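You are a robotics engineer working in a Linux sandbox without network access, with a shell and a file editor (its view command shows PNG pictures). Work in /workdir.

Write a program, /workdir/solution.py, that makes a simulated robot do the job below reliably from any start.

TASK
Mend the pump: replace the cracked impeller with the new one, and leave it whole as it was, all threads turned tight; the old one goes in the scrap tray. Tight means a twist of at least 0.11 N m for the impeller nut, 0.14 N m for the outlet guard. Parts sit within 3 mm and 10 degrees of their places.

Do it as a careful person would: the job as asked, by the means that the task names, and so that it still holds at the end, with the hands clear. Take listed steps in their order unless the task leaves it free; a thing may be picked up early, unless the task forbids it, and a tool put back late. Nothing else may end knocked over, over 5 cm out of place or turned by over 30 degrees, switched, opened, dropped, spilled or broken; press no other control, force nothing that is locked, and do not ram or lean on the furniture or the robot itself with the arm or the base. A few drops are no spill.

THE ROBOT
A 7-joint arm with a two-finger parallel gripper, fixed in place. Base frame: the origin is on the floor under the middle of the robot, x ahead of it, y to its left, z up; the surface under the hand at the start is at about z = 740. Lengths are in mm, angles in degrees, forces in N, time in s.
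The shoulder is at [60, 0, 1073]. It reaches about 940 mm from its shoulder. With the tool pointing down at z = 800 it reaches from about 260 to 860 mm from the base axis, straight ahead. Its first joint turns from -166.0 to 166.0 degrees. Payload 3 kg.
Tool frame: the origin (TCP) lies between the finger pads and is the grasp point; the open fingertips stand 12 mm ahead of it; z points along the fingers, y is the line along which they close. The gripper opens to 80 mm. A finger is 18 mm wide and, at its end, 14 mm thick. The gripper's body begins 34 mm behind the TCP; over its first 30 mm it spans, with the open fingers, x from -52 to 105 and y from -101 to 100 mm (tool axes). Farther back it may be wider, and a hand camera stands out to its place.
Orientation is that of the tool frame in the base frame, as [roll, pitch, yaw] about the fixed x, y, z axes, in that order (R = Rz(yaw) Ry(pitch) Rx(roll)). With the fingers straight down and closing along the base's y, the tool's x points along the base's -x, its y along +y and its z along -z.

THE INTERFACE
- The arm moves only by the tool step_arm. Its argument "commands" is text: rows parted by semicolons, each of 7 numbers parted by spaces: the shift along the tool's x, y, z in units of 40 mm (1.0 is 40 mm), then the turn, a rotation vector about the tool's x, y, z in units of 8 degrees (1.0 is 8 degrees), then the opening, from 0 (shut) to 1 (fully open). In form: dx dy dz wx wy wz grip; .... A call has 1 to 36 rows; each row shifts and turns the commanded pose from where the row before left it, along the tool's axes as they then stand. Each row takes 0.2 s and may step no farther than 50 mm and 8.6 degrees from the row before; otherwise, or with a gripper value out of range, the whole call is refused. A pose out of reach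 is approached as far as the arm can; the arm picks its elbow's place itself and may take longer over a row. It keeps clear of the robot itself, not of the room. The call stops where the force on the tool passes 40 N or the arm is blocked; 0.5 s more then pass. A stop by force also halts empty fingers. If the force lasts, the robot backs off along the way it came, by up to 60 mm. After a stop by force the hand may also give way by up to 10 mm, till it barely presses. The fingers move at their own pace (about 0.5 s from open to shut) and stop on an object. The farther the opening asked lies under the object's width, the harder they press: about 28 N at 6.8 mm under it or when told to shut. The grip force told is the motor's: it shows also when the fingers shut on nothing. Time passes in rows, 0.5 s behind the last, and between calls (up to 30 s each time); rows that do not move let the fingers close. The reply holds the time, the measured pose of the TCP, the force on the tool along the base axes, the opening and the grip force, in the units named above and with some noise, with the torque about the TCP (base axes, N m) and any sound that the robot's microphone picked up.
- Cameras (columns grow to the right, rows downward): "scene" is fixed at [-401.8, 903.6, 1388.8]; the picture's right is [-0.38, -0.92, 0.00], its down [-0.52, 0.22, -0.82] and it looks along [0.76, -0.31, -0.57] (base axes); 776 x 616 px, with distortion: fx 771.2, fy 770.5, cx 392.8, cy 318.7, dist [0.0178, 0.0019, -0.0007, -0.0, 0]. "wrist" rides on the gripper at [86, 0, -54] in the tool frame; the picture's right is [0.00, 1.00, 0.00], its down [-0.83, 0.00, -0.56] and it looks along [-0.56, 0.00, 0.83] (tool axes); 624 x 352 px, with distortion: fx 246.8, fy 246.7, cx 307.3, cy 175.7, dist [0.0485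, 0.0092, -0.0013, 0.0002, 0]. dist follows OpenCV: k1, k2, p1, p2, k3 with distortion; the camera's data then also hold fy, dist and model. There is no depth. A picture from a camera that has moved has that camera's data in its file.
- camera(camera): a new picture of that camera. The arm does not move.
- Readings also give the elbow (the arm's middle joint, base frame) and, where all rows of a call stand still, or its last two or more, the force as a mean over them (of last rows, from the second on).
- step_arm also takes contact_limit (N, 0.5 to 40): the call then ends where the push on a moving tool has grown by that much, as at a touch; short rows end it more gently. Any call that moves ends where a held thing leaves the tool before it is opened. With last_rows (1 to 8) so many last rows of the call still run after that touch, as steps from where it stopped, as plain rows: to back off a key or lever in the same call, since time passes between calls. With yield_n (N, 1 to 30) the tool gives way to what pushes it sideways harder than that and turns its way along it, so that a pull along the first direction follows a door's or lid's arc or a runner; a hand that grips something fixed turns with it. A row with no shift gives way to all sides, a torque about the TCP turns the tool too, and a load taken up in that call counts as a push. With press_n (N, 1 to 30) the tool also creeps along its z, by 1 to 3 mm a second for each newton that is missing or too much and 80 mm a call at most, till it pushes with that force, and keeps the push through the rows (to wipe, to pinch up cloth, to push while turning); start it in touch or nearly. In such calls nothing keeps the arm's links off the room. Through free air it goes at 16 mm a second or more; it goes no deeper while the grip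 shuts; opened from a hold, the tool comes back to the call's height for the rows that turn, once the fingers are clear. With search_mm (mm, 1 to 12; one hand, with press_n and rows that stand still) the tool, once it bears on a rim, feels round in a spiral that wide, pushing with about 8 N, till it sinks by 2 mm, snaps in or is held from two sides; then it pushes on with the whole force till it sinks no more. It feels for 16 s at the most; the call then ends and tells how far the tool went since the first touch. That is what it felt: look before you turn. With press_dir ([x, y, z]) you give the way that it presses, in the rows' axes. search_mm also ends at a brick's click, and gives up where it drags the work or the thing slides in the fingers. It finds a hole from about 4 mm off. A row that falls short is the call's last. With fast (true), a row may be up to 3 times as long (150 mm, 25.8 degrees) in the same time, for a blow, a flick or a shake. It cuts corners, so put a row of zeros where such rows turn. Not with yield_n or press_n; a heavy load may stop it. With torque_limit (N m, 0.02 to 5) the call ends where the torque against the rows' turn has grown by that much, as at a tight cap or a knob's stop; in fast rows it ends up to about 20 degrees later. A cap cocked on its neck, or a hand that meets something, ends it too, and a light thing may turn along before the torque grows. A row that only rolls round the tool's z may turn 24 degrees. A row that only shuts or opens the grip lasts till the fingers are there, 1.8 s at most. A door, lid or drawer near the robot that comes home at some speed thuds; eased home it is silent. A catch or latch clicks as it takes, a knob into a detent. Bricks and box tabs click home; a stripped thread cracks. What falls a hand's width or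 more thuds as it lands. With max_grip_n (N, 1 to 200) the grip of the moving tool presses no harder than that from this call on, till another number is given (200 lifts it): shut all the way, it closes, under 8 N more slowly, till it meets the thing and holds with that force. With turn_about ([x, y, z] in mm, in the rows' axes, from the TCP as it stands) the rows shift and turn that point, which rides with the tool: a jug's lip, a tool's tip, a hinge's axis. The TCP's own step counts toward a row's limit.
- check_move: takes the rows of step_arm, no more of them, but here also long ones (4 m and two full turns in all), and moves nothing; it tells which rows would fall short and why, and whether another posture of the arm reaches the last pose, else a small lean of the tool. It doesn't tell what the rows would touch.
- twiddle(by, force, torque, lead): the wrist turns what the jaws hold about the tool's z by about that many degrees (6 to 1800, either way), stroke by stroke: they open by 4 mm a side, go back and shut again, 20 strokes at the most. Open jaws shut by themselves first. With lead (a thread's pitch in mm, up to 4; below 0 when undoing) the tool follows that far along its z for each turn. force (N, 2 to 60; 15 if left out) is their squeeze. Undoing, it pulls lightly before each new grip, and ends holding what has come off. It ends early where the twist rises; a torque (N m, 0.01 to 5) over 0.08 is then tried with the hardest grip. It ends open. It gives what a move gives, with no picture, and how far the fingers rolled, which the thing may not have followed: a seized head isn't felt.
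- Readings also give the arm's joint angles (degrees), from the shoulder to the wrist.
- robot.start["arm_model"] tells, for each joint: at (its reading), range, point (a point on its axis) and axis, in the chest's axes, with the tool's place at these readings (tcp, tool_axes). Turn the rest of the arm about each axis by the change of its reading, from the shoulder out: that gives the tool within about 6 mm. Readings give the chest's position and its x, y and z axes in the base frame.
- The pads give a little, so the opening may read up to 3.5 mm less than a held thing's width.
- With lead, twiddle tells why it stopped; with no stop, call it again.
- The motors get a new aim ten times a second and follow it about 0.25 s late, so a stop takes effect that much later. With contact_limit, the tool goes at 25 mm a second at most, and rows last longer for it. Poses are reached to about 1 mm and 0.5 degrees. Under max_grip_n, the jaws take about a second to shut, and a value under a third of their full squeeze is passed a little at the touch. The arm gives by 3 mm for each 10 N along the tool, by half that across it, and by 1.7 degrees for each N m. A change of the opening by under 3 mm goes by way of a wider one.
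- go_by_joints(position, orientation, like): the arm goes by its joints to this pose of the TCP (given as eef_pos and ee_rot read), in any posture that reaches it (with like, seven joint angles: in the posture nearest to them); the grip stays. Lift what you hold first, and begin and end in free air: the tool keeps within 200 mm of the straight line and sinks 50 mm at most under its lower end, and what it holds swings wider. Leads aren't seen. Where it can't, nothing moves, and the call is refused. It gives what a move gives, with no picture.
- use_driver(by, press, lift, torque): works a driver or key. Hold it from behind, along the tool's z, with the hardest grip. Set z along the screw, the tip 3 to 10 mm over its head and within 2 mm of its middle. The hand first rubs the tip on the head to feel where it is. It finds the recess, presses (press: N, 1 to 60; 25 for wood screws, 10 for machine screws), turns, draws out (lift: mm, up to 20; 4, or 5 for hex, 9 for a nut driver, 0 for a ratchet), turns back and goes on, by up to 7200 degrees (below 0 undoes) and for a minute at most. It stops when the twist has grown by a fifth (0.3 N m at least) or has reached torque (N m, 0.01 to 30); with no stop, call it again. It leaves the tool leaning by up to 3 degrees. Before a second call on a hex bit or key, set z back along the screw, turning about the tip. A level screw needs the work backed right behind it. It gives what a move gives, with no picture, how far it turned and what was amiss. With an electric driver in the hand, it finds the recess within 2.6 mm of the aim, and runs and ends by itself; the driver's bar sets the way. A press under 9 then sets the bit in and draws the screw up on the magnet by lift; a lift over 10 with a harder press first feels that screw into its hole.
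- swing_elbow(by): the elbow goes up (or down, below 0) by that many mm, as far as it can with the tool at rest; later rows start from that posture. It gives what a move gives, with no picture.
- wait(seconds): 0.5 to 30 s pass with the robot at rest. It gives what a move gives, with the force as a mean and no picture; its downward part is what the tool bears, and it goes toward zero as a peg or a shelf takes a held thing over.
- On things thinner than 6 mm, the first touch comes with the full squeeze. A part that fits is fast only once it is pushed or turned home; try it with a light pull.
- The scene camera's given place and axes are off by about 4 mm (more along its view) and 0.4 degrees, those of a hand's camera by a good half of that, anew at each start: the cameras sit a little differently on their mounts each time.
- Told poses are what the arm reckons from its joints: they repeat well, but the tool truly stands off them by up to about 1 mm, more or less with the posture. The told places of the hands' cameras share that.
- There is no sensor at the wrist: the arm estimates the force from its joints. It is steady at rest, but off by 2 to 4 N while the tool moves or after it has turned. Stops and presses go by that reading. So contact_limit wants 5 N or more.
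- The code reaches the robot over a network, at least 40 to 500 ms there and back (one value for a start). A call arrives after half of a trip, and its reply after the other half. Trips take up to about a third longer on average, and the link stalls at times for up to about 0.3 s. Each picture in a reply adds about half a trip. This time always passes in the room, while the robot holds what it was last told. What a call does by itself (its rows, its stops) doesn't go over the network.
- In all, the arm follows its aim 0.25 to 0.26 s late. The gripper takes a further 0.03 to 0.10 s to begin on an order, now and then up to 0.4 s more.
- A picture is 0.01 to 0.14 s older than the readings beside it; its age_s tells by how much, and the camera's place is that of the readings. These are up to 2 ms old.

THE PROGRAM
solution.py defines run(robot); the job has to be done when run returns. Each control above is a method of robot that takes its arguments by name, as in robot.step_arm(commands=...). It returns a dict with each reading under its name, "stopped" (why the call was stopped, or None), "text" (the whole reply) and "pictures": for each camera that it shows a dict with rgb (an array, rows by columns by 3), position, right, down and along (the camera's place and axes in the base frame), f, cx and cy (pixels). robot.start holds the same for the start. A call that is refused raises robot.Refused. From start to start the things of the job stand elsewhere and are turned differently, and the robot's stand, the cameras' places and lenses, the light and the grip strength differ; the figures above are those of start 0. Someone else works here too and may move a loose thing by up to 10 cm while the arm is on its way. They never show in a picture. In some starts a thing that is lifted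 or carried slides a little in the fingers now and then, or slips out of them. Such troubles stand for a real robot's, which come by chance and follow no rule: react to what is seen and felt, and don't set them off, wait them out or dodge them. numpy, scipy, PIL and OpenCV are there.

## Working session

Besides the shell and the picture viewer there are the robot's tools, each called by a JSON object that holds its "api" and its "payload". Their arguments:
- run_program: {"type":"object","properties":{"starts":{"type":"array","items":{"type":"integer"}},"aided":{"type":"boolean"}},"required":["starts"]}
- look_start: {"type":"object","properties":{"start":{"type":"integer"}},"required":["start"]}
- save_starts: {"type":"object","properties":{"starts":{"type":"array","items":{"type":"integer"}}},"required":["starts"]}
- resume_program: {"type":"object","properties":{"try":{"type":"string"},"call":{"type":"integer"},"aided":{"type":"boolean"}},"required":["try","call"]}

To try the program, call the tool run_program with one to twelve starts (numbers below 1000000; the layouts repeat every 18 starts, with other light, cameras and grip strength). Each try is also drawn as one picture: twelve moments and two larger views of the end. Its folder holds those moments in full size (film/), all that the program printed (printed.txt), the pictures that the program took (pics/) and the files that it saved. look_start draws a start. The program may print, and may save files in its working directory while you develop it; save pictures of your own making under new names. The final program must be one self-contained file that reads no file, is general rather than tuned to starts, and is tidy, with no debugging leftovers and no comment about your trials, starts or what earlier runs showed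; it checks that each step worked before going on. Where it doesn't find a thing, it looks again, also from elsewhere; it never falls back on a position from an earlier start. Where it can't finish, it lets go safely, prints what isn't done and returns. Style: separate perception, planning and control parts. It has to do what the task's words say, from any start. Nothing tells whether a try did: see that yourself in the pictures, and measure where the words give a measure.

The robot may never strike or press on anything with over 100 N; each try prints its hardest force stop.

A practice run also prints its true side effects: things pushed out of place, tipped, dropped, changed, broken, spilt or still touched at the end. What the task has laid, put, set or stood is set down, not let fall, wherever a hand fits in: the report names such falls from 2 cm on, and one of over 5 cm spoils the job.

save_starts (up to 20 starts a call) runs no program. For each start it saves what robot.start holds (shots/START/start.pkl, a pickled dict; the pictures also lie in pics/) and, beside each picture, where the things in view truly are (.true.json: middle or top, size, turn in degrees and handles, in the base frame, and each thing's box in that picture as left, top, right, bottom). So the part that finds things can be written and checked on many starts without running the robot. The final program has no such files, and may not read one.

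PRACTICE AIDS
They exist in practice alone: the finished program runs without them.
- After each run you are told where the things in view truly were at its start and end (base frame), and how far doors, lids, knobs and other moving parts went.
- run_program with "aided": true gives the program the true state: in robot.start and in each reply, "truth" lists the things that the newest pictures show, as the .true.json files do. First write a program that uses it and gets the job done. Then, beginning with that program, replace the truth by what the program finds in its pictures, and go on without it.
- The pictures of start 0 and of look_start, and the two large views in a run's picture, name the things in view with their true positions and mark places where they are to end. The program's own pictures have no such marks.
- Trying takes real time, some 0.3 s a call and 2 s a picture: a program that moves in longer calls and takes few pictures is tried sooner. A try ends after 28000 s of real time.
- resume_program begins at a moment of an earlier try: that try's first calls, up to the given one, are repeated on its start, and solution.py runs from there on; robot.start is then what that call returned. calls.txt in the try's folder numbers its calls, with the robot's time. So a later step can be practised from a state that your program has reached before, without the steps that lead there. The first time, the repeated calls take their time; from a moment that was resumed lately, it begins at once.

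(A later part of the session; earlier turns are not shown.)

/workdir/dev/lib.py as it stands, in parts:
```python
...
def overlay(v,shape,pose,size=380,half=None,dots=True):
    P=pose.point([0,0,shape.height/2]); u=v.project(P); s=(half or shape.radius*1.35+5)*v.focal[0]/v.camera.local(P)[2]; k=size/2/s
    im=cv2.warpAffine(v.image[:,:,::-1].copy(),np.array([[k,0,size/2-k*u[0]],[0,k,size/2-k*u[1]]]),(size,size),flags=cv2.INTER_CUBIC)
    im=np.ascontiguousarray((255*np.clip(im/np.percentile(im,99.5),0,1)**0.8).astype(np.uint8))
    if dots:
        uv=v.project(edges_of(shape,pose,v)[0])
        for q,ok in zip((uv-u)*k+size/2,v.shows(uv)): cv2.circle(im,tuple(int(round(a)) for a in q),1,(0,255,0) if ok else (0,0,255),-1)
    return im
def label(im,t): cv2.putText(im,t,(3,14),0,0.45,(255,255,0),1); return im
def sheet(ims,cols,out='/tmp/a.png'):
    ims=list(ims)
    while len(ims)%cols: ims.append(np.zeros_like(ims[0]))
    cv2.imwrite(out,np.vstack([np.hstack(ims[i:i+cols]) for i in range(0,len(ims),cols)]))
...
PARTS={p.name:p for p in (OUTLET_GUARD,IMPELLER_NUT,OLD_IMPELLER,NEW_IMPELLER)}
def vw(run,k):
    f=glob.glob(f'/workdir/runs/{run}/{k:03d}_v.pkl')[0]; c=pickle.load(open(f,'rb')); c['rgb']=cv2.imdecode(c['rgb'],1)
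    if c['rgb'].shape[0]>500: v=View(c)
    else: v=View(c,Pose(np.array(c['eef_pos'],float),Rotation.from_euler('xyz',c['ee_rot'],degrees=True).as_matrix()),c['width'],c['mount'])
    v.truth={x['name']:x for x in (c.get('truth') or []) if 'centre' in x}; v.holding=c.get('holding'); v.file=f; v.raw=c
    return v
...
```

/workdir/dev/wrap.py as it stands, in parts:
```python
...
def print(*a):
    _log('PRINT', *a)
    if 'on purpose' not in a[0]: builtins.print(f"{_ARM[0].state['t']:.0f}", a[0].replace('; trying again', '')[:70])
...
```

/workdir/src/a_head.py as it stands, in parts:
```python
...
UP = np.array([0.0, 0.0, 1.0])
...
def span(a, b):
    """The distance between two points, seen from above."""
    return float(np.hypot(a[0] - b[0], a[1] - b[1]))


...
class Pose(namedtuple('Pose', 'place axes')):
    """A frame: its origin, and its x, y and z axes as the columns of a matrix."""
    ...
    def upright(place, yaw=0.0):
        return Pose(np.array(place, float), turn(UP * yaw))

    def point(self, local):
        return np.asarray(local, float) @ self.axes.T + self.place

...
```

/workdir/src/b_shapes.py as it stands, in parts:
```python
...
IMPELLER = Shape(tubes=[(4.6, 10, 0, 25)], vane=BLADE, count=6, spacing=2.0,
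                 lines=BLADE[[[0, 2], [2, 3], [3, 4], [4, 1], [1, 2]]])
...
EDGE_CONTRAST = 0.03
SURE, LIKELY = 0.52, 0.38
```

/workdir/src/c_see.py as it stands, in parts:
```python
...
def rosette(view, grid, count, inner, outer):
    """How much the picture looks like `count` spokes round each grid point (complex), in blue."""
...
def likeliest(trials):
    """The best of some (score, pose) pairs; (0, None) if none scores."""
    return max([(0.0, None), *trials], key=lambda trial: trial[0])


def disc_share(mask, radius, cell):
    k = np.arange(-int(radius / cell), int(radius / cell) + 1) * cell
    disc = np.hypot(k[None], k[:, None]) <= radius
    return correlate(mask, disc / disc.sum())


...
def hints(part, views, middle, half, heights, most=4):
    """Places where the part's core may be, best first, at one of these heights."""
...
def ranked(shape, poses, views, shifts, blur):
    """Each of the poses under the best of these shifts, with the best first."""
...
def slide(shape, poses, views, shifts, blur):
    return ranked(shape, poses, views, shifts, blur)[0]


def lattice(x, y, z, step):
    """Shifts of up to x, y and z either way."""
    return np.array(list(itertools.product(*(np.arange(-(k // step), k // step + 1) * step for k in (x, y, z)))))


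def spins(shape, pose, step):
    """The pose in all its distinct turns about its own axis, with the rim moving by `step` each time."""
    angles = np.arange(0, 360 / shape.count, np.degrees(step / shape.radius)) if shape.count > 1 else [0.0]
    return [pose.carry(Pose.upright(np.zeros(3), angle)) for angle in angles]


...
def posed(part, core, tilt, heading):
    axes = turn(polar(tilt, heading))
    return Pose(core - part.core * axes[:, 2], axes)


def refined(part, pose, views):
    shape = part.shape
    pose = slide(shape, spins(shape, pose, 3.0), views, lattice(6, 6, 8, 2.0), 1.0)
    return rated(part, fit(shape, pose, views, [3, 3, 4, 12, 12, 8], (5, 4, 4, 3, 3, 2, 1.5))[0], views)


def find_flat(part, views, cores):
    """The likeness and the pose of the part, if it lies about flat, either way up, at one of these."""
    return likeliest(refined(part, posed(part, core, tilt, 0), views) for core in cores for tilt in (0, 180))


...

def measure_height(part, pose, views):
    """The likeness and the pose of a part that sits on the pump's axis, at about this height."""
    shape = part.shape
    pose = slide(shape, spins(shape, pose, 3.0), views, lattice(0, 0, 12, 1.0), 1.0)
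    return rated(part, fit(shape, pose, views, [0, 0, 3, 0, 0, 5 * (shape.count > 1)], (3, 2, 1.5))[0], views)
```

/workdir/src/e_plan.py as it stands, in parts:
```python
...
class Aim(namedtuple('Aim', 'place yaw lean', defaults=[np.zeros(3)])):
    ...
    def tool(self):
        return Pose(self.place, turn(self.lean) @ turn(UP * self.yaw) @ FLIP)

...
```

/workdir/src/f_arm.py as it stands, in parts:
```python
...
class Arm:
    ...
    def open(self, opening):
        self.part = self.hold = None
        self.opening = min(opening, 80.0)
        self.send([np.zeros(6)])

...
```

```bash
cd /workdir/dev; cat wrap.py drop.py quit.py build.sh lib.py test_tumble.py; cat x_hand.py
```

```text
# ---- development harness (not part of the final file) ----
import pickle, time, traceback, io, contextlib, builtins
np.set_printoptions(suppress=True, linewidth=200, precision=1)
_LOG = []; _T = {}; _ARM = [None]; _N = [0]; _SAVE = True
def _log(*a): _LOG.append(f"{_ARM[0].state['t']:7.1f} " + ' '.join(str(x) for x in a))
def print(*a):
    _log('PRINT', *a)
    if 'on purpose' not in a[0]: builtins.print(f"{_ARM[0].state['t']:.0f}", a[0].replace('; trying again', '')[:70])
def _note(r):
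    for x in r.get('truth') or []:
        if 'centre' in x: _T[x['name']] = x
def _tr(name):
    x = _T.get(name); return '' if not x else f"TRUE {x['centre'][:2]} {x['foot_top_z']} yaw {x['yaw']} tilt {x['tilt']}"
def _fmt(x):
    if isinstance(x, Pose): return f'<{x.place} tilt {x.tilt:.0f} yaw {x.yaw:.0f}>'
    if isinstance(x, Aim): return f'<{x.place} tw {x.yaw - easy_yaw(x.place):.0f} lean {np.linalg.norm(x.lean):.0f}>'
    if isinstance(x, Part): return x.name
    if isinstance(x, tuple): return '(' + ' '.join(_fmt(y) for y in x) + ')'
    if isinstance(x, float): return f'{x:.2f}'
    if isinstance(x, (np.ndarray, int, bool, np.bool_, str, type(None))): return str(x)
    return ''
def _spy(owner, name, quiet=False):
    f = owner[name] if isinstance(owner, dict) else getattr(owner, name)
    def g(*a, **k):
        t0 = time.time()
        if quiet: _log('>', name, *[_fmt(x) for x in a[1:]])
        r = f(*a, **k); part = next((x for x in a if isinstance(x, Part)), None); arm = _ARM[0]
        if not quiet: _log(name, part.name if part else '', _fmt(r), f'#{_N[0]-1} {time.time()-t0:.1f}s', f'w{arm.width} z{arm.tool.place[2]}', _tr(part.name) if part else '')
        return r
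    if isinstance(owner, dict): owner[name] = g
    else: setattr(owner, name, g)
class _Robot:
    def __init__(s, r): s.r = r; s.start = r.start; s.Refused = r.Refused; s.n = 0; _note(r.start)
    def __getattr__(s, name):
        def g(**k):
            r = getattr(s.r, name)(**k); _note(r); s.n += 1
            if any('out of reach' in q for q in r): _log('OUT OF REACH', r.get('eef_pos'))
            for q in r:
                if 'sound' in q or 'hear' in q: _log('SOUND', r[q])
            if name == 'camera':
                arm = _ARM[0]; d = dict(r['pictures'][k['camera']])
                d.update(eef_pos=arm.state['eef_pos'], ee_rot=arm.state['ee_rot'], width=arm.width, truth=r.get('truth'), mount=arm.mount, holding=arm.part and arm.part.name, hold=arm.hold and tuple(arm.hold), call=s.n)
                d['rgb'] = cv2.imencode('.jpg', np.asarray(d['rgb']), [1, 97, cv2.IMWRITE_JPEG_SAMPLING_FACTOR, cv2.IMWRITE_JPEG_SAMPLING_FACTOR_444])[1]
                if _SAVE: pickle.dump(d, open(f'{_N[0]:03d}_v.pkl', 'wb'))
                _N[0] += 1
            return r
        return g
for _n in ('find_pump', 'calibrate', 'find_tray', 'find_part', 'measure_height', 'find_held'): _spy(globals(), _n)
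for _n in ('grasp', 'release', 'free_spot'): _spy(Bench, _n)
for _n in ('feel', 'grip'): _spy(Arm, _n)
for _n in ('gauge_pump', 'locate'): _spy(Survey, _n)
for _n in ('lower', 'stands_fast', 'present'): _spy(Mechanic, _n)
for _n in ('take', 'free_hand', 'let_go', 'close_in'): _spy(Mechanic, _n, True)
_sf = Mechanic.stands_fast
def _sf2(s, part):
    r = _sf(s, part)
    if not part.spokes: _log('widths', getattr(s, 'widths', ''), s.arm.state['finger_force'])
    return r
Mechanic.stands_fast = _sf2
_track = track
def track(part, pose, views, *a):
    r = _track(part, pose, views, *a)
    if traceback.extract_stack()[-2].name != '<genexpr>': _log('track', part.name, _fmt(r), f'#{_N[0]-1}', _tr(part.name))
    return r
_init = Arm.__init__
def _arm_init(s, r): _init(s, r); _ARM[0] = s
Arm.__init__ = _arm_init
_run = run
def run(robot):
    try: _run(_Robot(robot))
    except Exception as e: builtins.print(traceback.format_exc()[-900:] if type(e).__name__ != '_Quit' else 'quit'); _LOG.append(traceback.format_exc())
    open('log.txt', 'w').write('\n'.join(_LOG) + '\n')


# ---- practice only: let parts fall on their way, to exercise the recovery ----
DROPS = {'outlet guard': 2, 'impeller nut': 2, 'cracked impeller': 2, 'new impeller': 3}
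ATTEMPTS = 9
_rng = [None]; _left = {}
_travel = Mechanic.travel
def _drop_travel(self, aim):
    arm = self.arm
    if _rng[0] is None: _rng[0] = np.random.default_rng(int(abs(arm.robot.start['eef_pos'][0]) * 10) + SEED)
    if arm.part and _left.get('n', 0) > 0 and span(aim.place, arm.tool.place) > 60 and arm.hold.tilt > 176:
        _left['n'] -= 1
        self.lift_clear(); a = arm.aim; goal = aim.raised_to(a.place[2])._replace(yaw=a.yaw, lean=a.lean)
        rows = rows_between(a, goal, 30); k = int(_rng[0].integers(0, len(rows)))
        part, hold = arm.part, arm.hold
        first = arm.commands(rows[:k] or [np.zeros(6)]); arm.opening = 80.0
        arm.state = arm.robot.step_arm(commands=first + ';' + arm.commands(rows[k:k + 2]))
        arm.state = arm.robot.step_arm(commands=arm.commands([np.zeros(6)] * 4)); arm.state['width'] = 0.0
        arm.overview(); _log('DROP', part.name, 'from pump', round(span(a.place + (goal.place - a.place) * min(k + 1, len(rows)) / len(rows), self.bench.pump.place)), _tr(part.name))
        raise Trouble('dropped on purpose')
    return _travel(self, aim)
Mechanic.travel = _drop_travel
_shift_part = Mechanic.shift_part
def _sp(self, part, deliver):
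    _left['n'] = DROPS.get(part.name, 0); return _shift_part(self, part, deliver)
Mechanic.shift_part = _sp
SEED = 0
_locate = Survey.locate
class _Quit(Exception): pass
def _leads(self, part, last):
    yield last
    for tw in (0, 90, 180): self.look_from(Aim.over(np.array(_T[part.name]['centre']), max(_T[part.name]['foot_top_z'][1] + 40, 865), tw))
    _log('UNFOUND', part.name, f'#{_N[0]-1}', _tr(part.name)); raise _Quit
Survey.leads = _leads
#!/bin/bash
# build.sh [dev|final] [extra files inserted before the harness]
cd /workdir; m=$1; shift
if [ "$m" = final ]; then cat src/[a-g]_*.py > solution.py; else cat src/[a-g]_*.py "$@" dev/wrap.py > solution.py; fi
python3 -c "import solution" && wc -l solution.py; rm -rf __pycache__
import glob,pickle,sys,os,json,time
for _f in sorted(glob.glob('/workdir/src/[a-e]_*.py')): exec(compile(open(_f).read(),_f,'exec'))
np.set_printoptions(suppress=True,linewidth=170,precision=2)
def load(f,mount=np.zeros(6)):
    c=pickle.load(open(f,'rb'))
    if c['rgb'].shape[0]>500: v=View(c)
    else: v=View(c,Pose(np.array(c['eef_pos'],float),Rotation.from_euler('xyz',c['ee_rot'],degrees=True).as_matrix()),c['width'],mount)
    v.truth={x['name']:x for x in (c.get('truth') or []) if 'centre' in x}; v.holding=c.get('holding'); v.file=f
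    return v
def files(run,tag): return sorted(glob.glob(f'{run}/*_{tag}.pkl'),key=lambda f:int(os.path.basename(f).split('_')[0]))
def tpose(t): return Pose.upright([*t['centre'][:2],t['foot_top_z'][0]],t['yaw'])
def overlay(v,shape,pose,size=380,half=None,dots=True):
    P=pose.point([0,0,shape.height/2]); u=v.project(P); s=(half or shape.radius*1.35+5)*v.focal[0]/v.camera.local(P)[2]; k=size/2/s
    im=cv2.warpAffine(v.image[:,:,::-1].copy(),np.array([[k,0,size/2-k*u[0]],[0,k,size/2-k*u[1]]]),(size,size),flags=cv2.INTER_CUBIC)
    im=np.ascontiguousarray((255*np.clip(im/np.percentile(im,99.5),0,1)**0.8).astype(np.uint8))
    if dots:
        uv=v.project(edges_of(shape,pose,v)[0])
        for q,ok in zip((uv-u)*k+size/2,v.shows(uv)): cv2.circle(im,tuple(int(round(a)) for a in q),1,(0,255,0) if ok else (0,0,255),-1)
    return im
def label(im,t): cv2.putText(im,t,(3,14),0,0.45,(255,255,0),1); return im
def sheet(ims,cols,out='/tmp/a.png'):
    ims=list(ims)
    while len(ims)%cols: ims.append(np.zeros_like(ims[0]))
    cv2.imwrite(out,np.vstack([np.hstack(ims[i:i+cols]) for i in range(0,len(ims),cols)]))
RUNS=sorted(glob.glob('/workdir/runs/025_start*'))+['/workdir/runs/015_start5']
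PARTS={p.name:p for p in (OUTLET_GUARD,IMPELLER_NUT,OLD_IMPELLER,NEW_IMPELLER)}
def vw(run,k):
    f=glob.glob(f'/workdir/runs/{run}/{k:03d}_v.pkl')[0]; c=pickle.load(open(f,'rb')); c['rgb']=cv2.imdecode(c['rgb'],1)
    if c['rgb'].shape[0]>500: v=View(c)
    else: v=View(c,Pose(np.array(c['eef_pos'],float),Rotation.from_euler('xyz',c['ee_rot'],degrees=True).as_matrix()),c['width'],c['mount'])
    v.truth={x['name']:x for x in (c.get('truth') or []) if 'centre' in x}; v.holding=c.get('holding'); v.file=f; v.raw=c
    return v
def bgr(v): return np.ascontiguousarray(v.image[:,:,::-1].clip(0,255).astype(np.uint8))
import sys; sys.path.insert(0,'/workdir/dev')
from lib import *
ims=[]
G='outlet guard'
for run,name,ks in [(f'028_start{s}',G,(19,20,21)) for s in (1,6,7,9,10,11,12,17)]+[('028_start5','cracked impeller',(47,48,49)),('028_start5','cracked impeller',(43,44)),('028_start2','cracked impeller',(67,68)),('028_start3','new impeller',(94,95)),('027_start17','cracked impeller',(21,22))]:
    V=[vw(run,k) for k in ks]; t=[v.truth[name] for v in V if name in v.truth][0]; part=PARTS[name]; t0=time.time(); c=np.array(t['centre'])
    H=hints(part,V,c+[20,-15,0],100,740+np.arange(5,140,9.)); t1=time.time()
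    s,p=find_flat(part,V,H); t2=time.time(); s2,p2=find_tumbled(part,V,H[0])
    f=lambda s,p: (round(s,2),round(p.tilt),round(np.linalg.norm(p.point(UP*part.shape.height/2)-c),1)) if p else None
    print(run,name,t['tilt'],[round(np.linalg.norm(h-c)) for h in H],'flat',f(s,p),'tumbled',f(s2,p2),round(t1-t0,1),round(t2-t1,1),round(time.time()-t2,1))
    ims.append(label(overlay(V[0],part.shape,likeliest([(s,p),(s2,p2)])[1],250),run))
sheet(ims[:12],4)


def run(robot):
    arm = Arm(robot); arm.state = robot.swing_elbow(by=300)
    P = np.array([403., 431., 0]); out = unit([-1., 1., 0])
    for yaw, leans in ((315, (36, 44, 52, 60)), (135, (44, 52, 60, 68))):
        arm.move(Aim.over(P, 950, 0)); arm.move(Aim(at_height(P, 950), yaw))
        for lean in leans:
            a = Aim(at_height(P, 840), yaw, np.cross(out, UP) * lean)
            ok = arm.reaches([arm.aim, a, a.shifted(-90 * UP)])
            if not ok: print(yaw, lean, 'short'); continue
            arm.move(a); arm.feel(-100 * UP, 6); t = arm.tool
            s, c = np.sin(np.radians(lean)), np.cos(np.radians(lean))
            print(yaw, lean, 'x up' if t.axes[2, 0] > 0 else 'x down', 'h', round(t.place[2] - 740, 1), 'box', round((105 if t.axes[2, 0] < 0 else 52) * s - 34 * c, 1), np.round(arm.state['joint angles']), np.round(arm.state['elbow']))
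            arm.rise(840)
        arm.move(Aim(at_height(P, 950), yaw))
```

```bash
cd /workdir/dev; cat > test_hint.py <<'EOF'
import sys; sys.path.insert(0,'/workdir/dev')
from lib import *
import lib
G='outlet guard'
cases=[(f'028_start{s}',G,(19,20,21)) for s in (1,6,7,9,10,11,12,17)]+[('028_start5','cracked impeller',(47,48,49)),('028_start5','cracked impeller',(43,44)),('028_start2','cracked impeller',(67,68)),('028_start3','new impeller',(94,95)),('027_start17','cracked impeller',(21,22))]
def mk(w):
    def cue(part, view, grid, cell):
        score = abs(rosette(view, grid, part.shape.count, *part.spokes)) if part.spokes else 0.0
        if part.colour:
            tinted, radius = view.tinted(grid, part.colour)[0], part.shape.radius
            patch = np.maximum(disc_share(tinted, radius, cell) - 1.5 * disc_share(tinted, 2.5 * radius, cell), 0)
            score = score * np.minimum(1.0, 8 * patch) + w*patch
        return score
    return cue
ims=[]
for run,name,ks in cases:
    V=[vw(run,k) for k in ks]; t=[v.truth[name] for v in V if name in v.truth][0]; part=PARTS[name]; c=np.array(t['centre'])
    out=[]
    for w in (1,0.4,0.15,0.0):
        lib.cue=mk(w); H=lib.hints(part,V,c+[20,-15,0],100,740+np.arange(5,140,9.))
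        out.append([(int(span(h,c)),int(h[2]-740)) for h in H[:3]])
    print(run,name[:6],t['tilt'],round(c[2]-740),*out,sep=' | ')
    if name==G: ims.append(label(overlay(V[0],part.shape,Pose.upright(c-UP*30),250,dots=False),run))
sheet(ims,4)
EOF
python3 test_hint.py
```

```text
028_start1 | outlet | 180 | 30 | [(1, 59), (25, 41), (2, 23)] | [(2, 23), (16, 50), (44, 23)] | [(2, 23), (44, 23), (17, 86)] | [(2, 23), (44, 23), (17, 86)]
028_start6 | outlet | 180 | 30 | [(1, 59), (43, 32), (13, 86)] | [(16, 50), (43, 32), (4, 23)] | [(4, 23), (35, 77), (43, 32)] | [(4, 23), (46, 68), (35, 77)]
028_start7 | outlet | 20 | 102 | [(1, 104), (18, 77), (22, 68)] | [(1, 104), (22, 68), (18, 77)] | [(9, 113), (22, 68), (30, 77)] | [(9, 113), (22, 68), (50, 23)]
028_start9 | outlet | 90 | 50 | [(2, 32), (11, 68), (32, 5)] | [(2, 32), (31, 14), (15, 68)] | [(31, 14), (2, 32), (17, 5)] | [(31, 14), (30, 5), (30, 122)]
028_start10 | outlet | 180 | 30 | [(2, 59), (25, 41), (46, 23)] | [(46, 23), (17, 50), (49, 68)] | [(4, 23), (49, 68), (46, 23)] | [(4, 23), (49, 68), (22, 86)]
028_start11 | outlet | 180 | 30 | [(1, 59), (4, 23), (42, 23)] | [(4, 23), (19, 59), (44, 23)] | [(4, 23), (19, 59), (44, 23)] | [(4, 14), (44, 23), (46, 68)]
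028_start12 | outlet | 18 | 102 | [(6, 122), (19, 95), (3, 68)] | [(6, 122), (8, 95), (52, 23)] | [(6, 122), (8, 95), (52, 23)] | [(6, 122), (52, 23), (8, 95)]
028_start17 | outlet | 180 | 30 | [(1, 59), (27, 32), (14, 86)] | [(2, 23), (2, 59), (20, 86)] | [(2, 23), (20, 86), (29, 77)] | [(2, 23), (20, 86), (26, 113)]
028_start5 | cracke | 31 | 28 | [(125, 77), (11, 23), (22, 5)] | [(125, 77), (9, 23), (22, 5)] | [(132, 59), (6, 41), (30, 23)] | [(132, 59), (38, 32), (30, 23)]
028_start5 | cracke | 31 | 28 | [(11, 14), (3, 32), (7, 59)] | [(12, 5), (3, 32), (25, 23)] | [(12, 5), (3, 32), (19, 50)] | [(20, 32), (12, 5), (19, 50)]
028_start2 | cracke | 180 | 12 | [(2, 14), (137, 41), (11, 41)] | [(2, 14), (11, 41), (137, 41)] | [(2, 14), (11, 41), (139, 5)] | [(2, 14), (11, 41), (128, 23)]
028_start3 | new im | 180 | 12 | [(2, 23), (117, 104), (159, 113)] | [(2, 23), (117, 104), (159, 113)] | [(2, 23), (117, 104), (159, 113)] | [(2, 23), (117, 104), (159, 113)]
027_start17 | cracke | 0 | 12 | [(2, 5), (110, 5), (103, 23)] | [(1, 5), (108, 32), (110, 5)] | [(1, 5), (108, 32), (103, 77)] | [(1, 5), (113, 23), (103, 77)]
```

View /tmp/a.png

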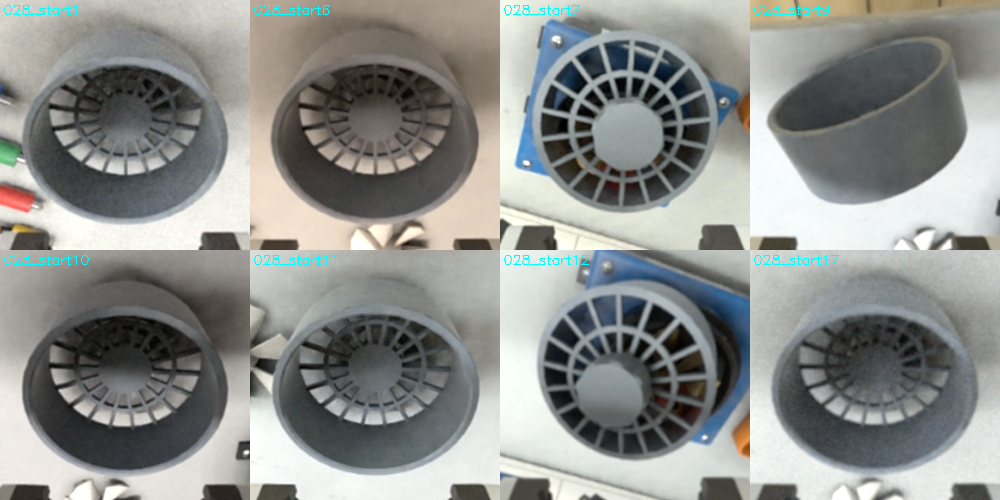

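```bash
cd /workdir; python3 - <<'EOF'
import re
p='src/c_see.py'; s=open(p).read()
a=s.index('def find_flat'); b=s.index('def measure_height')
s=s[:a]+'''def find_flat(part, views, core):
    """The likeness and the pose of the part, if it lies about flat there, either way up."""
    shifts = lattice(3, 3, part.shape.radius, 3.0)
    return likeliest(refined(part, slide(part.shape, spins(part.shape, posed(part, core, tilt, 0), 5.0),
                                         views, shifts, 1.5), views) for tilt in (0, 180))


def find_tumbled(part, views, core):
    """The likeness and the pose of the part about there, however it lies."""
    shape, reach = part.shape, 0.2 * part.shape.radius + 4
    poses = [posed(part, core, tilt, heading) for tilt in range(18, 180, 18)
             for heading in np.linspace(0, 360, round(20 * np.sin(np.radians(tilt))), endpoint=False)]
    poses = [spun for pose in poses for spun in spins(shape, pose, 10.0 if shape is IMPELLER else 99.0)]
    poses = ranked(shape, poses, views, lattice(reach, reach, reach, reach / 2), 2.0)
    return likeliest(refined(part, pose, views) for pose in poses[:8])


def find_part(part, views, middle, half, level):
    """The likeness and the pose of the part near there; the search goes on till a find is beyond doubt."""
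    cores, best = hints(part, views, middle, half, level + np.arange(5, 140, 9.0), 3), likeliest([])
    for core, search in itertools.product(cores, (find_flat, find_tumbled)):
        best = likeliest([best, search(part, views, core)])
        if best[0] > CERTAIN:
            break
    return best


'''+s[b:]
open(p,'w').write(s)
p='src/b_shapes.py'; s=open(p).read()
s=s.replace("SURE, LIKELY = 0.52, 0.38","CERTAIN, SURE, LIKELY = 0.57, 0.5, 0.38")
open(p,'w').write(s)
EOF
cd dev; cat > test_tumble.py <<'EOF'
import sys; sys.path.insert(0,'/workdir/dev')
from lib import *
ims=[]
G='outlet guard'
for run,name,ks in [(f'028_start{s}',G,ks) for s in (1,6,7,9,10,11,12,17) for ks in ((17,18),(19,20))]+[('028_start5','cracked impeller',(47,48,49)),('028_start5','cracked impeller',(43,44)),('028_start2','cracked impeller',(67,68)),('028_start3','new impeller',(94,95)),('027_start17','cracked impeller',(21,22))]:
    V=[vw(run,k) for k in ks]; t=[v.truth[name] for v in V if name in v.truth]
    if not t: continue
    t=t[0]; part=PARTS[name]; t0=time.time(); c=np.array(t['centre'])
    s,p=find_part(part,V,c+[20,-15,0],130,740); t2=time.time()
    f=lambda s,p: (round(s,2),round(p.tilt),round(np.linalg.norm(p.point(UP*part.shape.height/2)-c),1)) if p else None
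    print(run,ks,name,t['tilt'],'off',round(span(c,V[0].tool.place)),f(s,p),round(t2-t0,1))
EOF
python3 test_tumble.py
```

```text
028_start1 (17, 18) outlet guard 180 off 257 (0.69, 180, np.float64(2.1)) 1.0
028_start1 (19, 20) outlet guard 180 off 0 (0.57, 179, np.float64(0.2)) 7.6
028_start6 (17, 18) outlet guard 180 off 197 (0.73, 180, np.float64(1.4)) 1.0
028_start6 (19, 20) outlet guard 180 off 0 (0.6, 180, np.float64(0.2)) 1.2
028_start7 (17, 18) outlet guard 20 off 87 (0.71, 20, np.float64(0.5)) 5.0
028_start7 (19, 20) outlet guard 20 off 0 (0.7, 19, np.float64(0.4)) 4.2
028_start9 (17, 18) outlet guard 90 off 92 (0.48, 90, np.float64(16.7)) 8.5
028_start9 (19, 20) outlet guard 90 off 0 (0.73, 90, np.float64(0.8)) 5.2
028_start10 (17, 18) outlet guard 180 off 71 (0.58, 180, np.float64(1.4)) 1.0
028_start10 (19, 20) outlet guard 180 off 1 (0.59, 180, np.float64(1.0)) 1.0
028_start11 (17, 18) outlet guard 180 off 174 (0.69, 179, np.float64(1.7)) 0.9
028_start11 (19, 20) outlet guard 180 off 1 (0.57, 180, np.float64(0.3)) 7.8
028_start12 (17, 18) outlet guard 18 off 59 (0.68, 18, np.float64(0.7)) 3.2
028_start12 (19, 20) outlet guard 18 off 1 (0.74, 18, np.float64(0.9)) 3.5
028_start17 (17, 18) outlet guard 180 off 108 (0.62, 179, np.float64(1.0)) 1.0
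028_start17 (19, 20) outlet guard 180 off 1 (0.51, 179, np.float64(0.6)) 7.9
028_start5 (47, 48, 49) cracked impeller 31 off 5 (np.float64(0.62), 31, np.float64(2.3)) 18.5
028_start5 (43, 44) cracked impeller 31 off 74 (np.float64(0.65), 31, np.float64(2.9)) 7.0
028_start2 (67, 68) cracked impeller 180 off 1 (np.float64(0.64), 179, np.float64(2.5)) 1.1
028_start3 (94, 95) new impeller 180 off 1 (np.float64(0.67), 179, np.float64(1.9)) 1.0
027_start17 (21, 22) cracked impeller 0 off 1 (np.float64(0.57), 0, np.float64(1.8)) 18.6
```

```bash
cd /workdir/runs; for r in 027_start18 027_start22 027_start25 028_start0 028_start2 028_start3 028_start5; do echo $r; grep -h "widths" $r/log.txt | cut -c1-90; done; grep -n "" 027_start18/log.txt | cut -c1-200 | head -90
```

```text
027_start18
027_start22
027_start25
028_start0
028_start2
028_start3
028_start5
1:    0.0 find_pump  (0.61 <[296. 641. 810.] tilt 0 yaw 15>) #1 0.2s w80.0 z1137.6 
2:    0.0 find_pump  (0.12 <[525.9 629.6 810. ] tilt 0 yaw -3>) #1 0.1s w80.0 z1137.6 
3:    0.0 OUT OF REACH [417.7, 159.9, 1137.6]
4:    7.0 find_pump  (0.69 <[288.8 639.1 810. ] tilt 0 yaw 15>) #2 0.2s w80.0 z1040.0 
5:   23.2 calibrate  (<[289.6 642.8 811.7] tilt 0 yaw -5> [-2.3 -0.1  0.4 -0.1 -0.5  0. ]) #7 0.4s w80.0 z910.7 
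6:   28.5 feel  True #7 2.6s w0.0 z883.4 
7:   30.6 calibrate  (<[289.6 642.8 810.6] tilt 0 yaw -5> [-2.3 -0.1  1.5 -0.1 -0.5  0. ]) #7 0.1s w80.0 z912.1 
8:   30.6 gauge_pump  <[289.6 642.8 740.6] tilt 0 yaw 135> #7 27.8s w80.0 z912.1 
9:   42.4 find_tray  (0.95 <[159.7 831.9 740.6] tilt 0 yaw 136>) #10 0.4s w80.0 z1041.0 
10:   42.4 > take outlet guard
11:   47.2 measure_height outlet guard (0.65 <[289.6 642.8 810.6] tilt 0 yaw 19>) #12 0.1s w80.0 z911.8 TRUE [290.0, 643.0] [810.0, 871.0] yaw -45.0 tilt 0
12:   54.9 feel  False #12 2.2s w52.0 z866.8 
13:   58.6 grip outlet guard None #12 1.6s w33.8 z867.0 TRUE [290.0, 643.0] [810.0, 871.0] yaw -45.0 tilt 0
14:   67.4 feel  True #12 1.9s w33.8 z870.7 
15:   73.7 grip outlet guard None #12 1.4s w33.8 z870.5 TRUE [290.0, 643.0] [813.0, 874.0] yaw -125.0 tilt 0
16:   82.7 feel  False #12 2.1s w33.8 z880.5 
17:   86.6 feel  False #12 4.2s w33.8 z911.6 
18:   87.4 find_held outlet guard (0.68 <[-0.   0.5 57.2] tilt 180 yaw -16>) #13 0.1s w33.8 z920.2 TRUE [290.0, 643.0] [862.0, 923.0] yaw 155.0 tilt 0
19:   87.4 free_spot outlet guard [316.6 465.8 740.6] #13 0.0s w33.8 z920.2 TRUE [290.0, 643.0] [862.0, 923.0] yaw 155.0 tilt 0
20:   87.4 release outlet guard <[317.  466.  797.8] tw 19 lean 0> #13 0.3s w33.8 z920.2 TRUE [290.0, 643.0] [862.0, 923.0] yaw 155.0 tilt 0
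21:   92.1 release outlet guard <[317.  466.  797.8] tw 19 lean 0> #13 0.2s w33.8 z921.1 TRUE [316.0, 465.0] [863.0, 925.0] yaw -16.0 tilt 1
22:   99.3 feel  True #13 3.8s w33.8 z797.5 
23:   99.3 lower  -0.25 #13 8.9s w33.8 z797.5 
24:   99.3 > let_go
25:  101.8 > take impeller nut
26:  105.4 measure_height impeller nut (0.85 <[289.6 642.8 832.7] tilt 0 yaw 0>) #14 0.0s w51.8 z892.1 TRUE [290.0, 643.0] [832.0, 846.0] yaw -45.0 tilt 0
27:  112.9 feel  False #14 2.0s w40.7 z845.7 
28:  117.8 grip impeller nut None #14 1.2s w22.8 z845.7 TRUE [290.0, 643.0] [832.0, 846.0] yaw -45.0 tilt 0
29:  126.5 feel  True #14 2.8s w22.8 z846.9 
30:  132.3 grip impeller nut None #14 1.3s w22.5 z847.3 TRUE [290.0, 643.0] [833.0, 847.0] yaw -125.0 tilt 0
31:  141.3 feel  True #14 3.6s w22.5 z848.9 
32:  150.2 grip impeller nut None #14 1.6s w22.1 z848.2 TRUE [290.0, 643.0] [833.0, 847.0] yaw 155.0 tilt 0
33:  159.1 feel  True #14 4.0s w21.9 z849.7 
34:  167.3 grip impeller nut None #14 2.6s w22.1 z848.7 TRUE [290.0, 643.0] [834.0, 848.0] yaw 74.0 tilt 0
35:  176.3 feel  True #14 3.0s w21.9 z850.4 
36:  185.0 grip impeller nut None #14 1.1s w22.5 z849.3 TRUE [290.0, 643.0] [835.0, 849.0] yaw -3.0 tilt 0
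37:  193.9 feel  True #14 2.7s w22.3 z850.4 
38:  202.8 grip impeller nut None #14 1.1s w22.8 z850.2 TRUE [290.0, 643.0] [836.0, 850.0] yaw -81.0 tilt 0
39:  211.7 feel  True #14 2.6s w22.8 z851.3 
40:  217.5 grip impeller nut None #14 1.0s w22.8 z850.8 TRUE [290.0, 643.0] [837.0, 851.0] yaw -160.0 tilt 0
41:  226.3 feel  True #14 2.5s w22.5 z851.8 
42:  234.8 grip impeller nut None #14 1.2s w22.1 z851.8 TRUE [290.0, 643.0] [837.0, 851.0] yaw 118.0 tilt 0
43:  243.8 feel  False #14 3.0s w22.1 z858.1 
44:  247.8 feel  False #14 6.8s w22.1 z889.8 
45:  247.8 find_held impeller nut (0.91 <[-1.   0.  14.8] tilt 179 yaw 63>) #15 0.0s w22.1 z889.8 TRUE [289.0, 643.0] [875.0, 889.0] yaw 36.0 tilt 0
46:  247.8 free_spot impeller nut [ 97.6 678.8 740.6] #15 0.1s w22.1 z889.8 TRUE [289.0, 643.0] [875.0, 889.0] yaw 36.0 tilt 0
47:  247.8 release impeller nut <[ 98.3 679.3 755.4] tw 123 lean 1> #15 0.3s w22.1 z889.8 TRUE [289.0, 643.0] [875.0, 889.0] yaw 36.0 tilt 0
48:  250.2 release impeller nut <[ 98.3 679.3 755.4] tw 123 lean 1> #15 0.3s w22.1 z890.5 TRUE [100.0, 680.0] [876.0, 890.0] yaw -4.0 tilt 0
49:  257.6 feel  True #15 5.7s w22.1 z755.0 
50:  257.6 lower  -0.38 #15 12.5s w22.1 z755.0 
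51:  257.6 > let_go
52:  259.5 > take cracked impeller
53:  263.5 measure_height cracked impeller (0.73 <[289.6 642.8 807.9] tilt 0 yaw 15>) #16 0.1s w40.9 z879.1 TRUE [290.0, 643.0] [807.0, 832.0] yaw -45.0 tilt 0
54:  263.5 > close_in cracked impeller
55:  263.5 grasp cracked impeller <[289.6 642.8 834.9] tw 5 lean 0> #16 0.1s w40.9 z879.1 TRUE [290.0, 643.0] [807.0, 832.0] yaw -45.0 tilt 0
56:  268.0 track cracked impeller (0.76 <[289.6 642.8 807.9] tilt 0 yaw 15>) #17 TRUE [290.0, 643.0] [807.0, 832.0] yaw -45.0 tilt 0
57:  271.8 track cracked impeller (0.75 <[289.5 642.5 807.9] tilt 0 yaw 15>) #18 TRUE [290.0, 643.0] [807.0, 832.0] yaw -45.0 tilt 0
58:  276.9 feel  False #18 2.1s w37.0 z835.2 
59:  277.9 grip cracked impeller None #18 1.1s w18.6 z835.1 TRUE [290.0, 644.0] [807.0, 832.0] yaw -45.0 tilt 0
60:  281.9 feel  False #18 4.9s w18.6 z865.7 
61:  282.6 find_held cracked impeller (0.76 <[-0.3 -0.3 27.1] tilt 179 yaw -34>) #19 0.1s w18.6 z884.5 TRUE [290.0, 643.0] [857.0, 882.0] yaw -45.0 tilt 0
62:  282.6 release cracked impeller <[158.6 828.3 776.8] tw 167 lean 16> #19 0.3s w18.6 z884.5 TRUE [290.0, 643.0] [857.0, 882.0] yaw -45.0 tilt 0
63:  287.7 find_tray  (0.70 <[143.2 830.9 740.6] tilt 0 yaw 46>) #20 0.2s w18.6 z885.0 
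64:  287.7 release cracked impeller <[142.4 827.3 776.8] tw -4 lean 14> #20 0.4s w18.6 z885.0 TRUE [159.0, 830.0] [844.0, 894.0] yaw 132.0 tilt 16
65:  294.0 find_tray  (0.85 <[158.7 834.7 740.6] tilt 0 yaw 136>) #21 0.1s w18.6 z889.5 
66:  294.0 release cracked impeller <[158.5 829.7 778.9] tw 7 lean 19> #21 0.3s w18.6 z889.5 TRUE [142.0, 832.0] [851.0, 898.0] yaw -39.0 tilt 14
67:  295.5 find_tray  (0.91 <[158.4 833.6 740.6] tilt 0 yaw 136>) #22 0.1s w18.6 z889.0 
68:  304.0 feel  True #22 4.3s w18.6 z780.5 
69:  304.0 lower  1.65 #22 11.1s w18.6 z780.5 
70:  304.0 > let_go
71:  313.1 find_part cracked impeller (0.63 <[157.8 837.1 745.4] tilt 1 yaw 31>) #24 2.0s w36.8 z940.5 TRUE [158.0, 838.0] [744.0, 769.0] yaw -29.0 tilt 0
72:  313.1 locate cracked impeller <[157.8 837.1 745.4] tilt 0 yaw 31> #24 8.5s w36.8 z940.5 TRUE [158.0, 838.0] [744.0, 769.0] yaw -29.0 tilt 0
73:  313.1 > take new impeller
74:  323.8 find_part new impeller (0.70 <[457.8 515.8 741.4] tilt 0 yaw 47>) #26 1.7s w36.8 z941.0 TRUE [458.0, 517.0] [740.0, 765.0] yaw -13.0 tilt 0
75:  323.8 locate new impeller <[457.8 515.8 740.6] tilt 0 yaw 47> #26 10.9s w36.8 z941.0 TRUE [458.0, 517.0] [740.0, 765.0] yaw -13.0 tilt 0
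76:  323.8 > close_in new impeller
77:  323.8 grasp new impeller <[457.8 515.8 767.6] tw 5 lean 0> #26 0.1s w36.8 z941.0 TRUE [458.0, 517.0] [740.0, 765.0] yaw -13.0 tilt 0
78:  334.3 track new impeller (0.71 <[457.9 516.2 740.6] tilt 0 yaw 47>) #27 TRUE [458.0, 517.0] [740.0, 765.0] yaw -13.0 tilt 0
79:  338.6 track new impeller (0.71 <[457.7 516.1 740.6] tilt 0 yaw 47>) #28 TRUE [458.0, 517.0] [740.0, 765.0] yaw -13.0 tilt 0
80:  345.3 feel  False #28 1.9s w36.8 z767.5 
81:  346.3 grip new impeller None #28 0.9s w18.6 z767.4 TRUE [459.0, 517.0] [740.0, 765.0] yaw -13.0 tilt 0
82:  350.2 feel  False #28 4.5s w18.6 z798.3 
83:  351.8 find_held new impeller (0.59 <[ 0.4 -0.4 26.8] tilt 179 yaw 13>) #29 0.1s w18.6 z883.5 TRUE [458.0, 516.0] [856.0, 882.0] yaw -13.0 tilt 0
84:  354.9 find_held new impeller (0.70 <[-0.5  0.1 27.9] tilt 180 yaw -69>) #30 0.1s w18.6 z885.9 TRUE [289.0, 644.0] [858.0, 883.0] yaw 1.0 tilt 0
85:  356.0 present new impeller <[289.7 642.2 835.5] tw 14 lean 0> #30 6.6s w18.6 z886.0 TRUE [290.0, 643.0] [858.0, 884.0] yaw 15.0 tilt 0
86:  362.7 feel  True #30 9.0s w18.6 z834.7 
87:  362.7 > let_go
88:  367.1 measure_height new impeller (0.78 <[289.6 642.8 807.7] tilt 0 yaw 15>) #31 0.1s w36.8 z879.8 TRUE [290.0, 643.0] [807.0, 832.0] yaw 15.0 tilt 0
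89:  367.1 > take impeller nut
90:  374.3 find_part impeller nut (0.73 <[ 98.4 679.1 742.2] tilt 3 yaw 0>) #33 0.3s w36.8 z941.5 TRUE [99.0, 680.0] [740.0, 754.0] yaw -4.0 tilt 0
```

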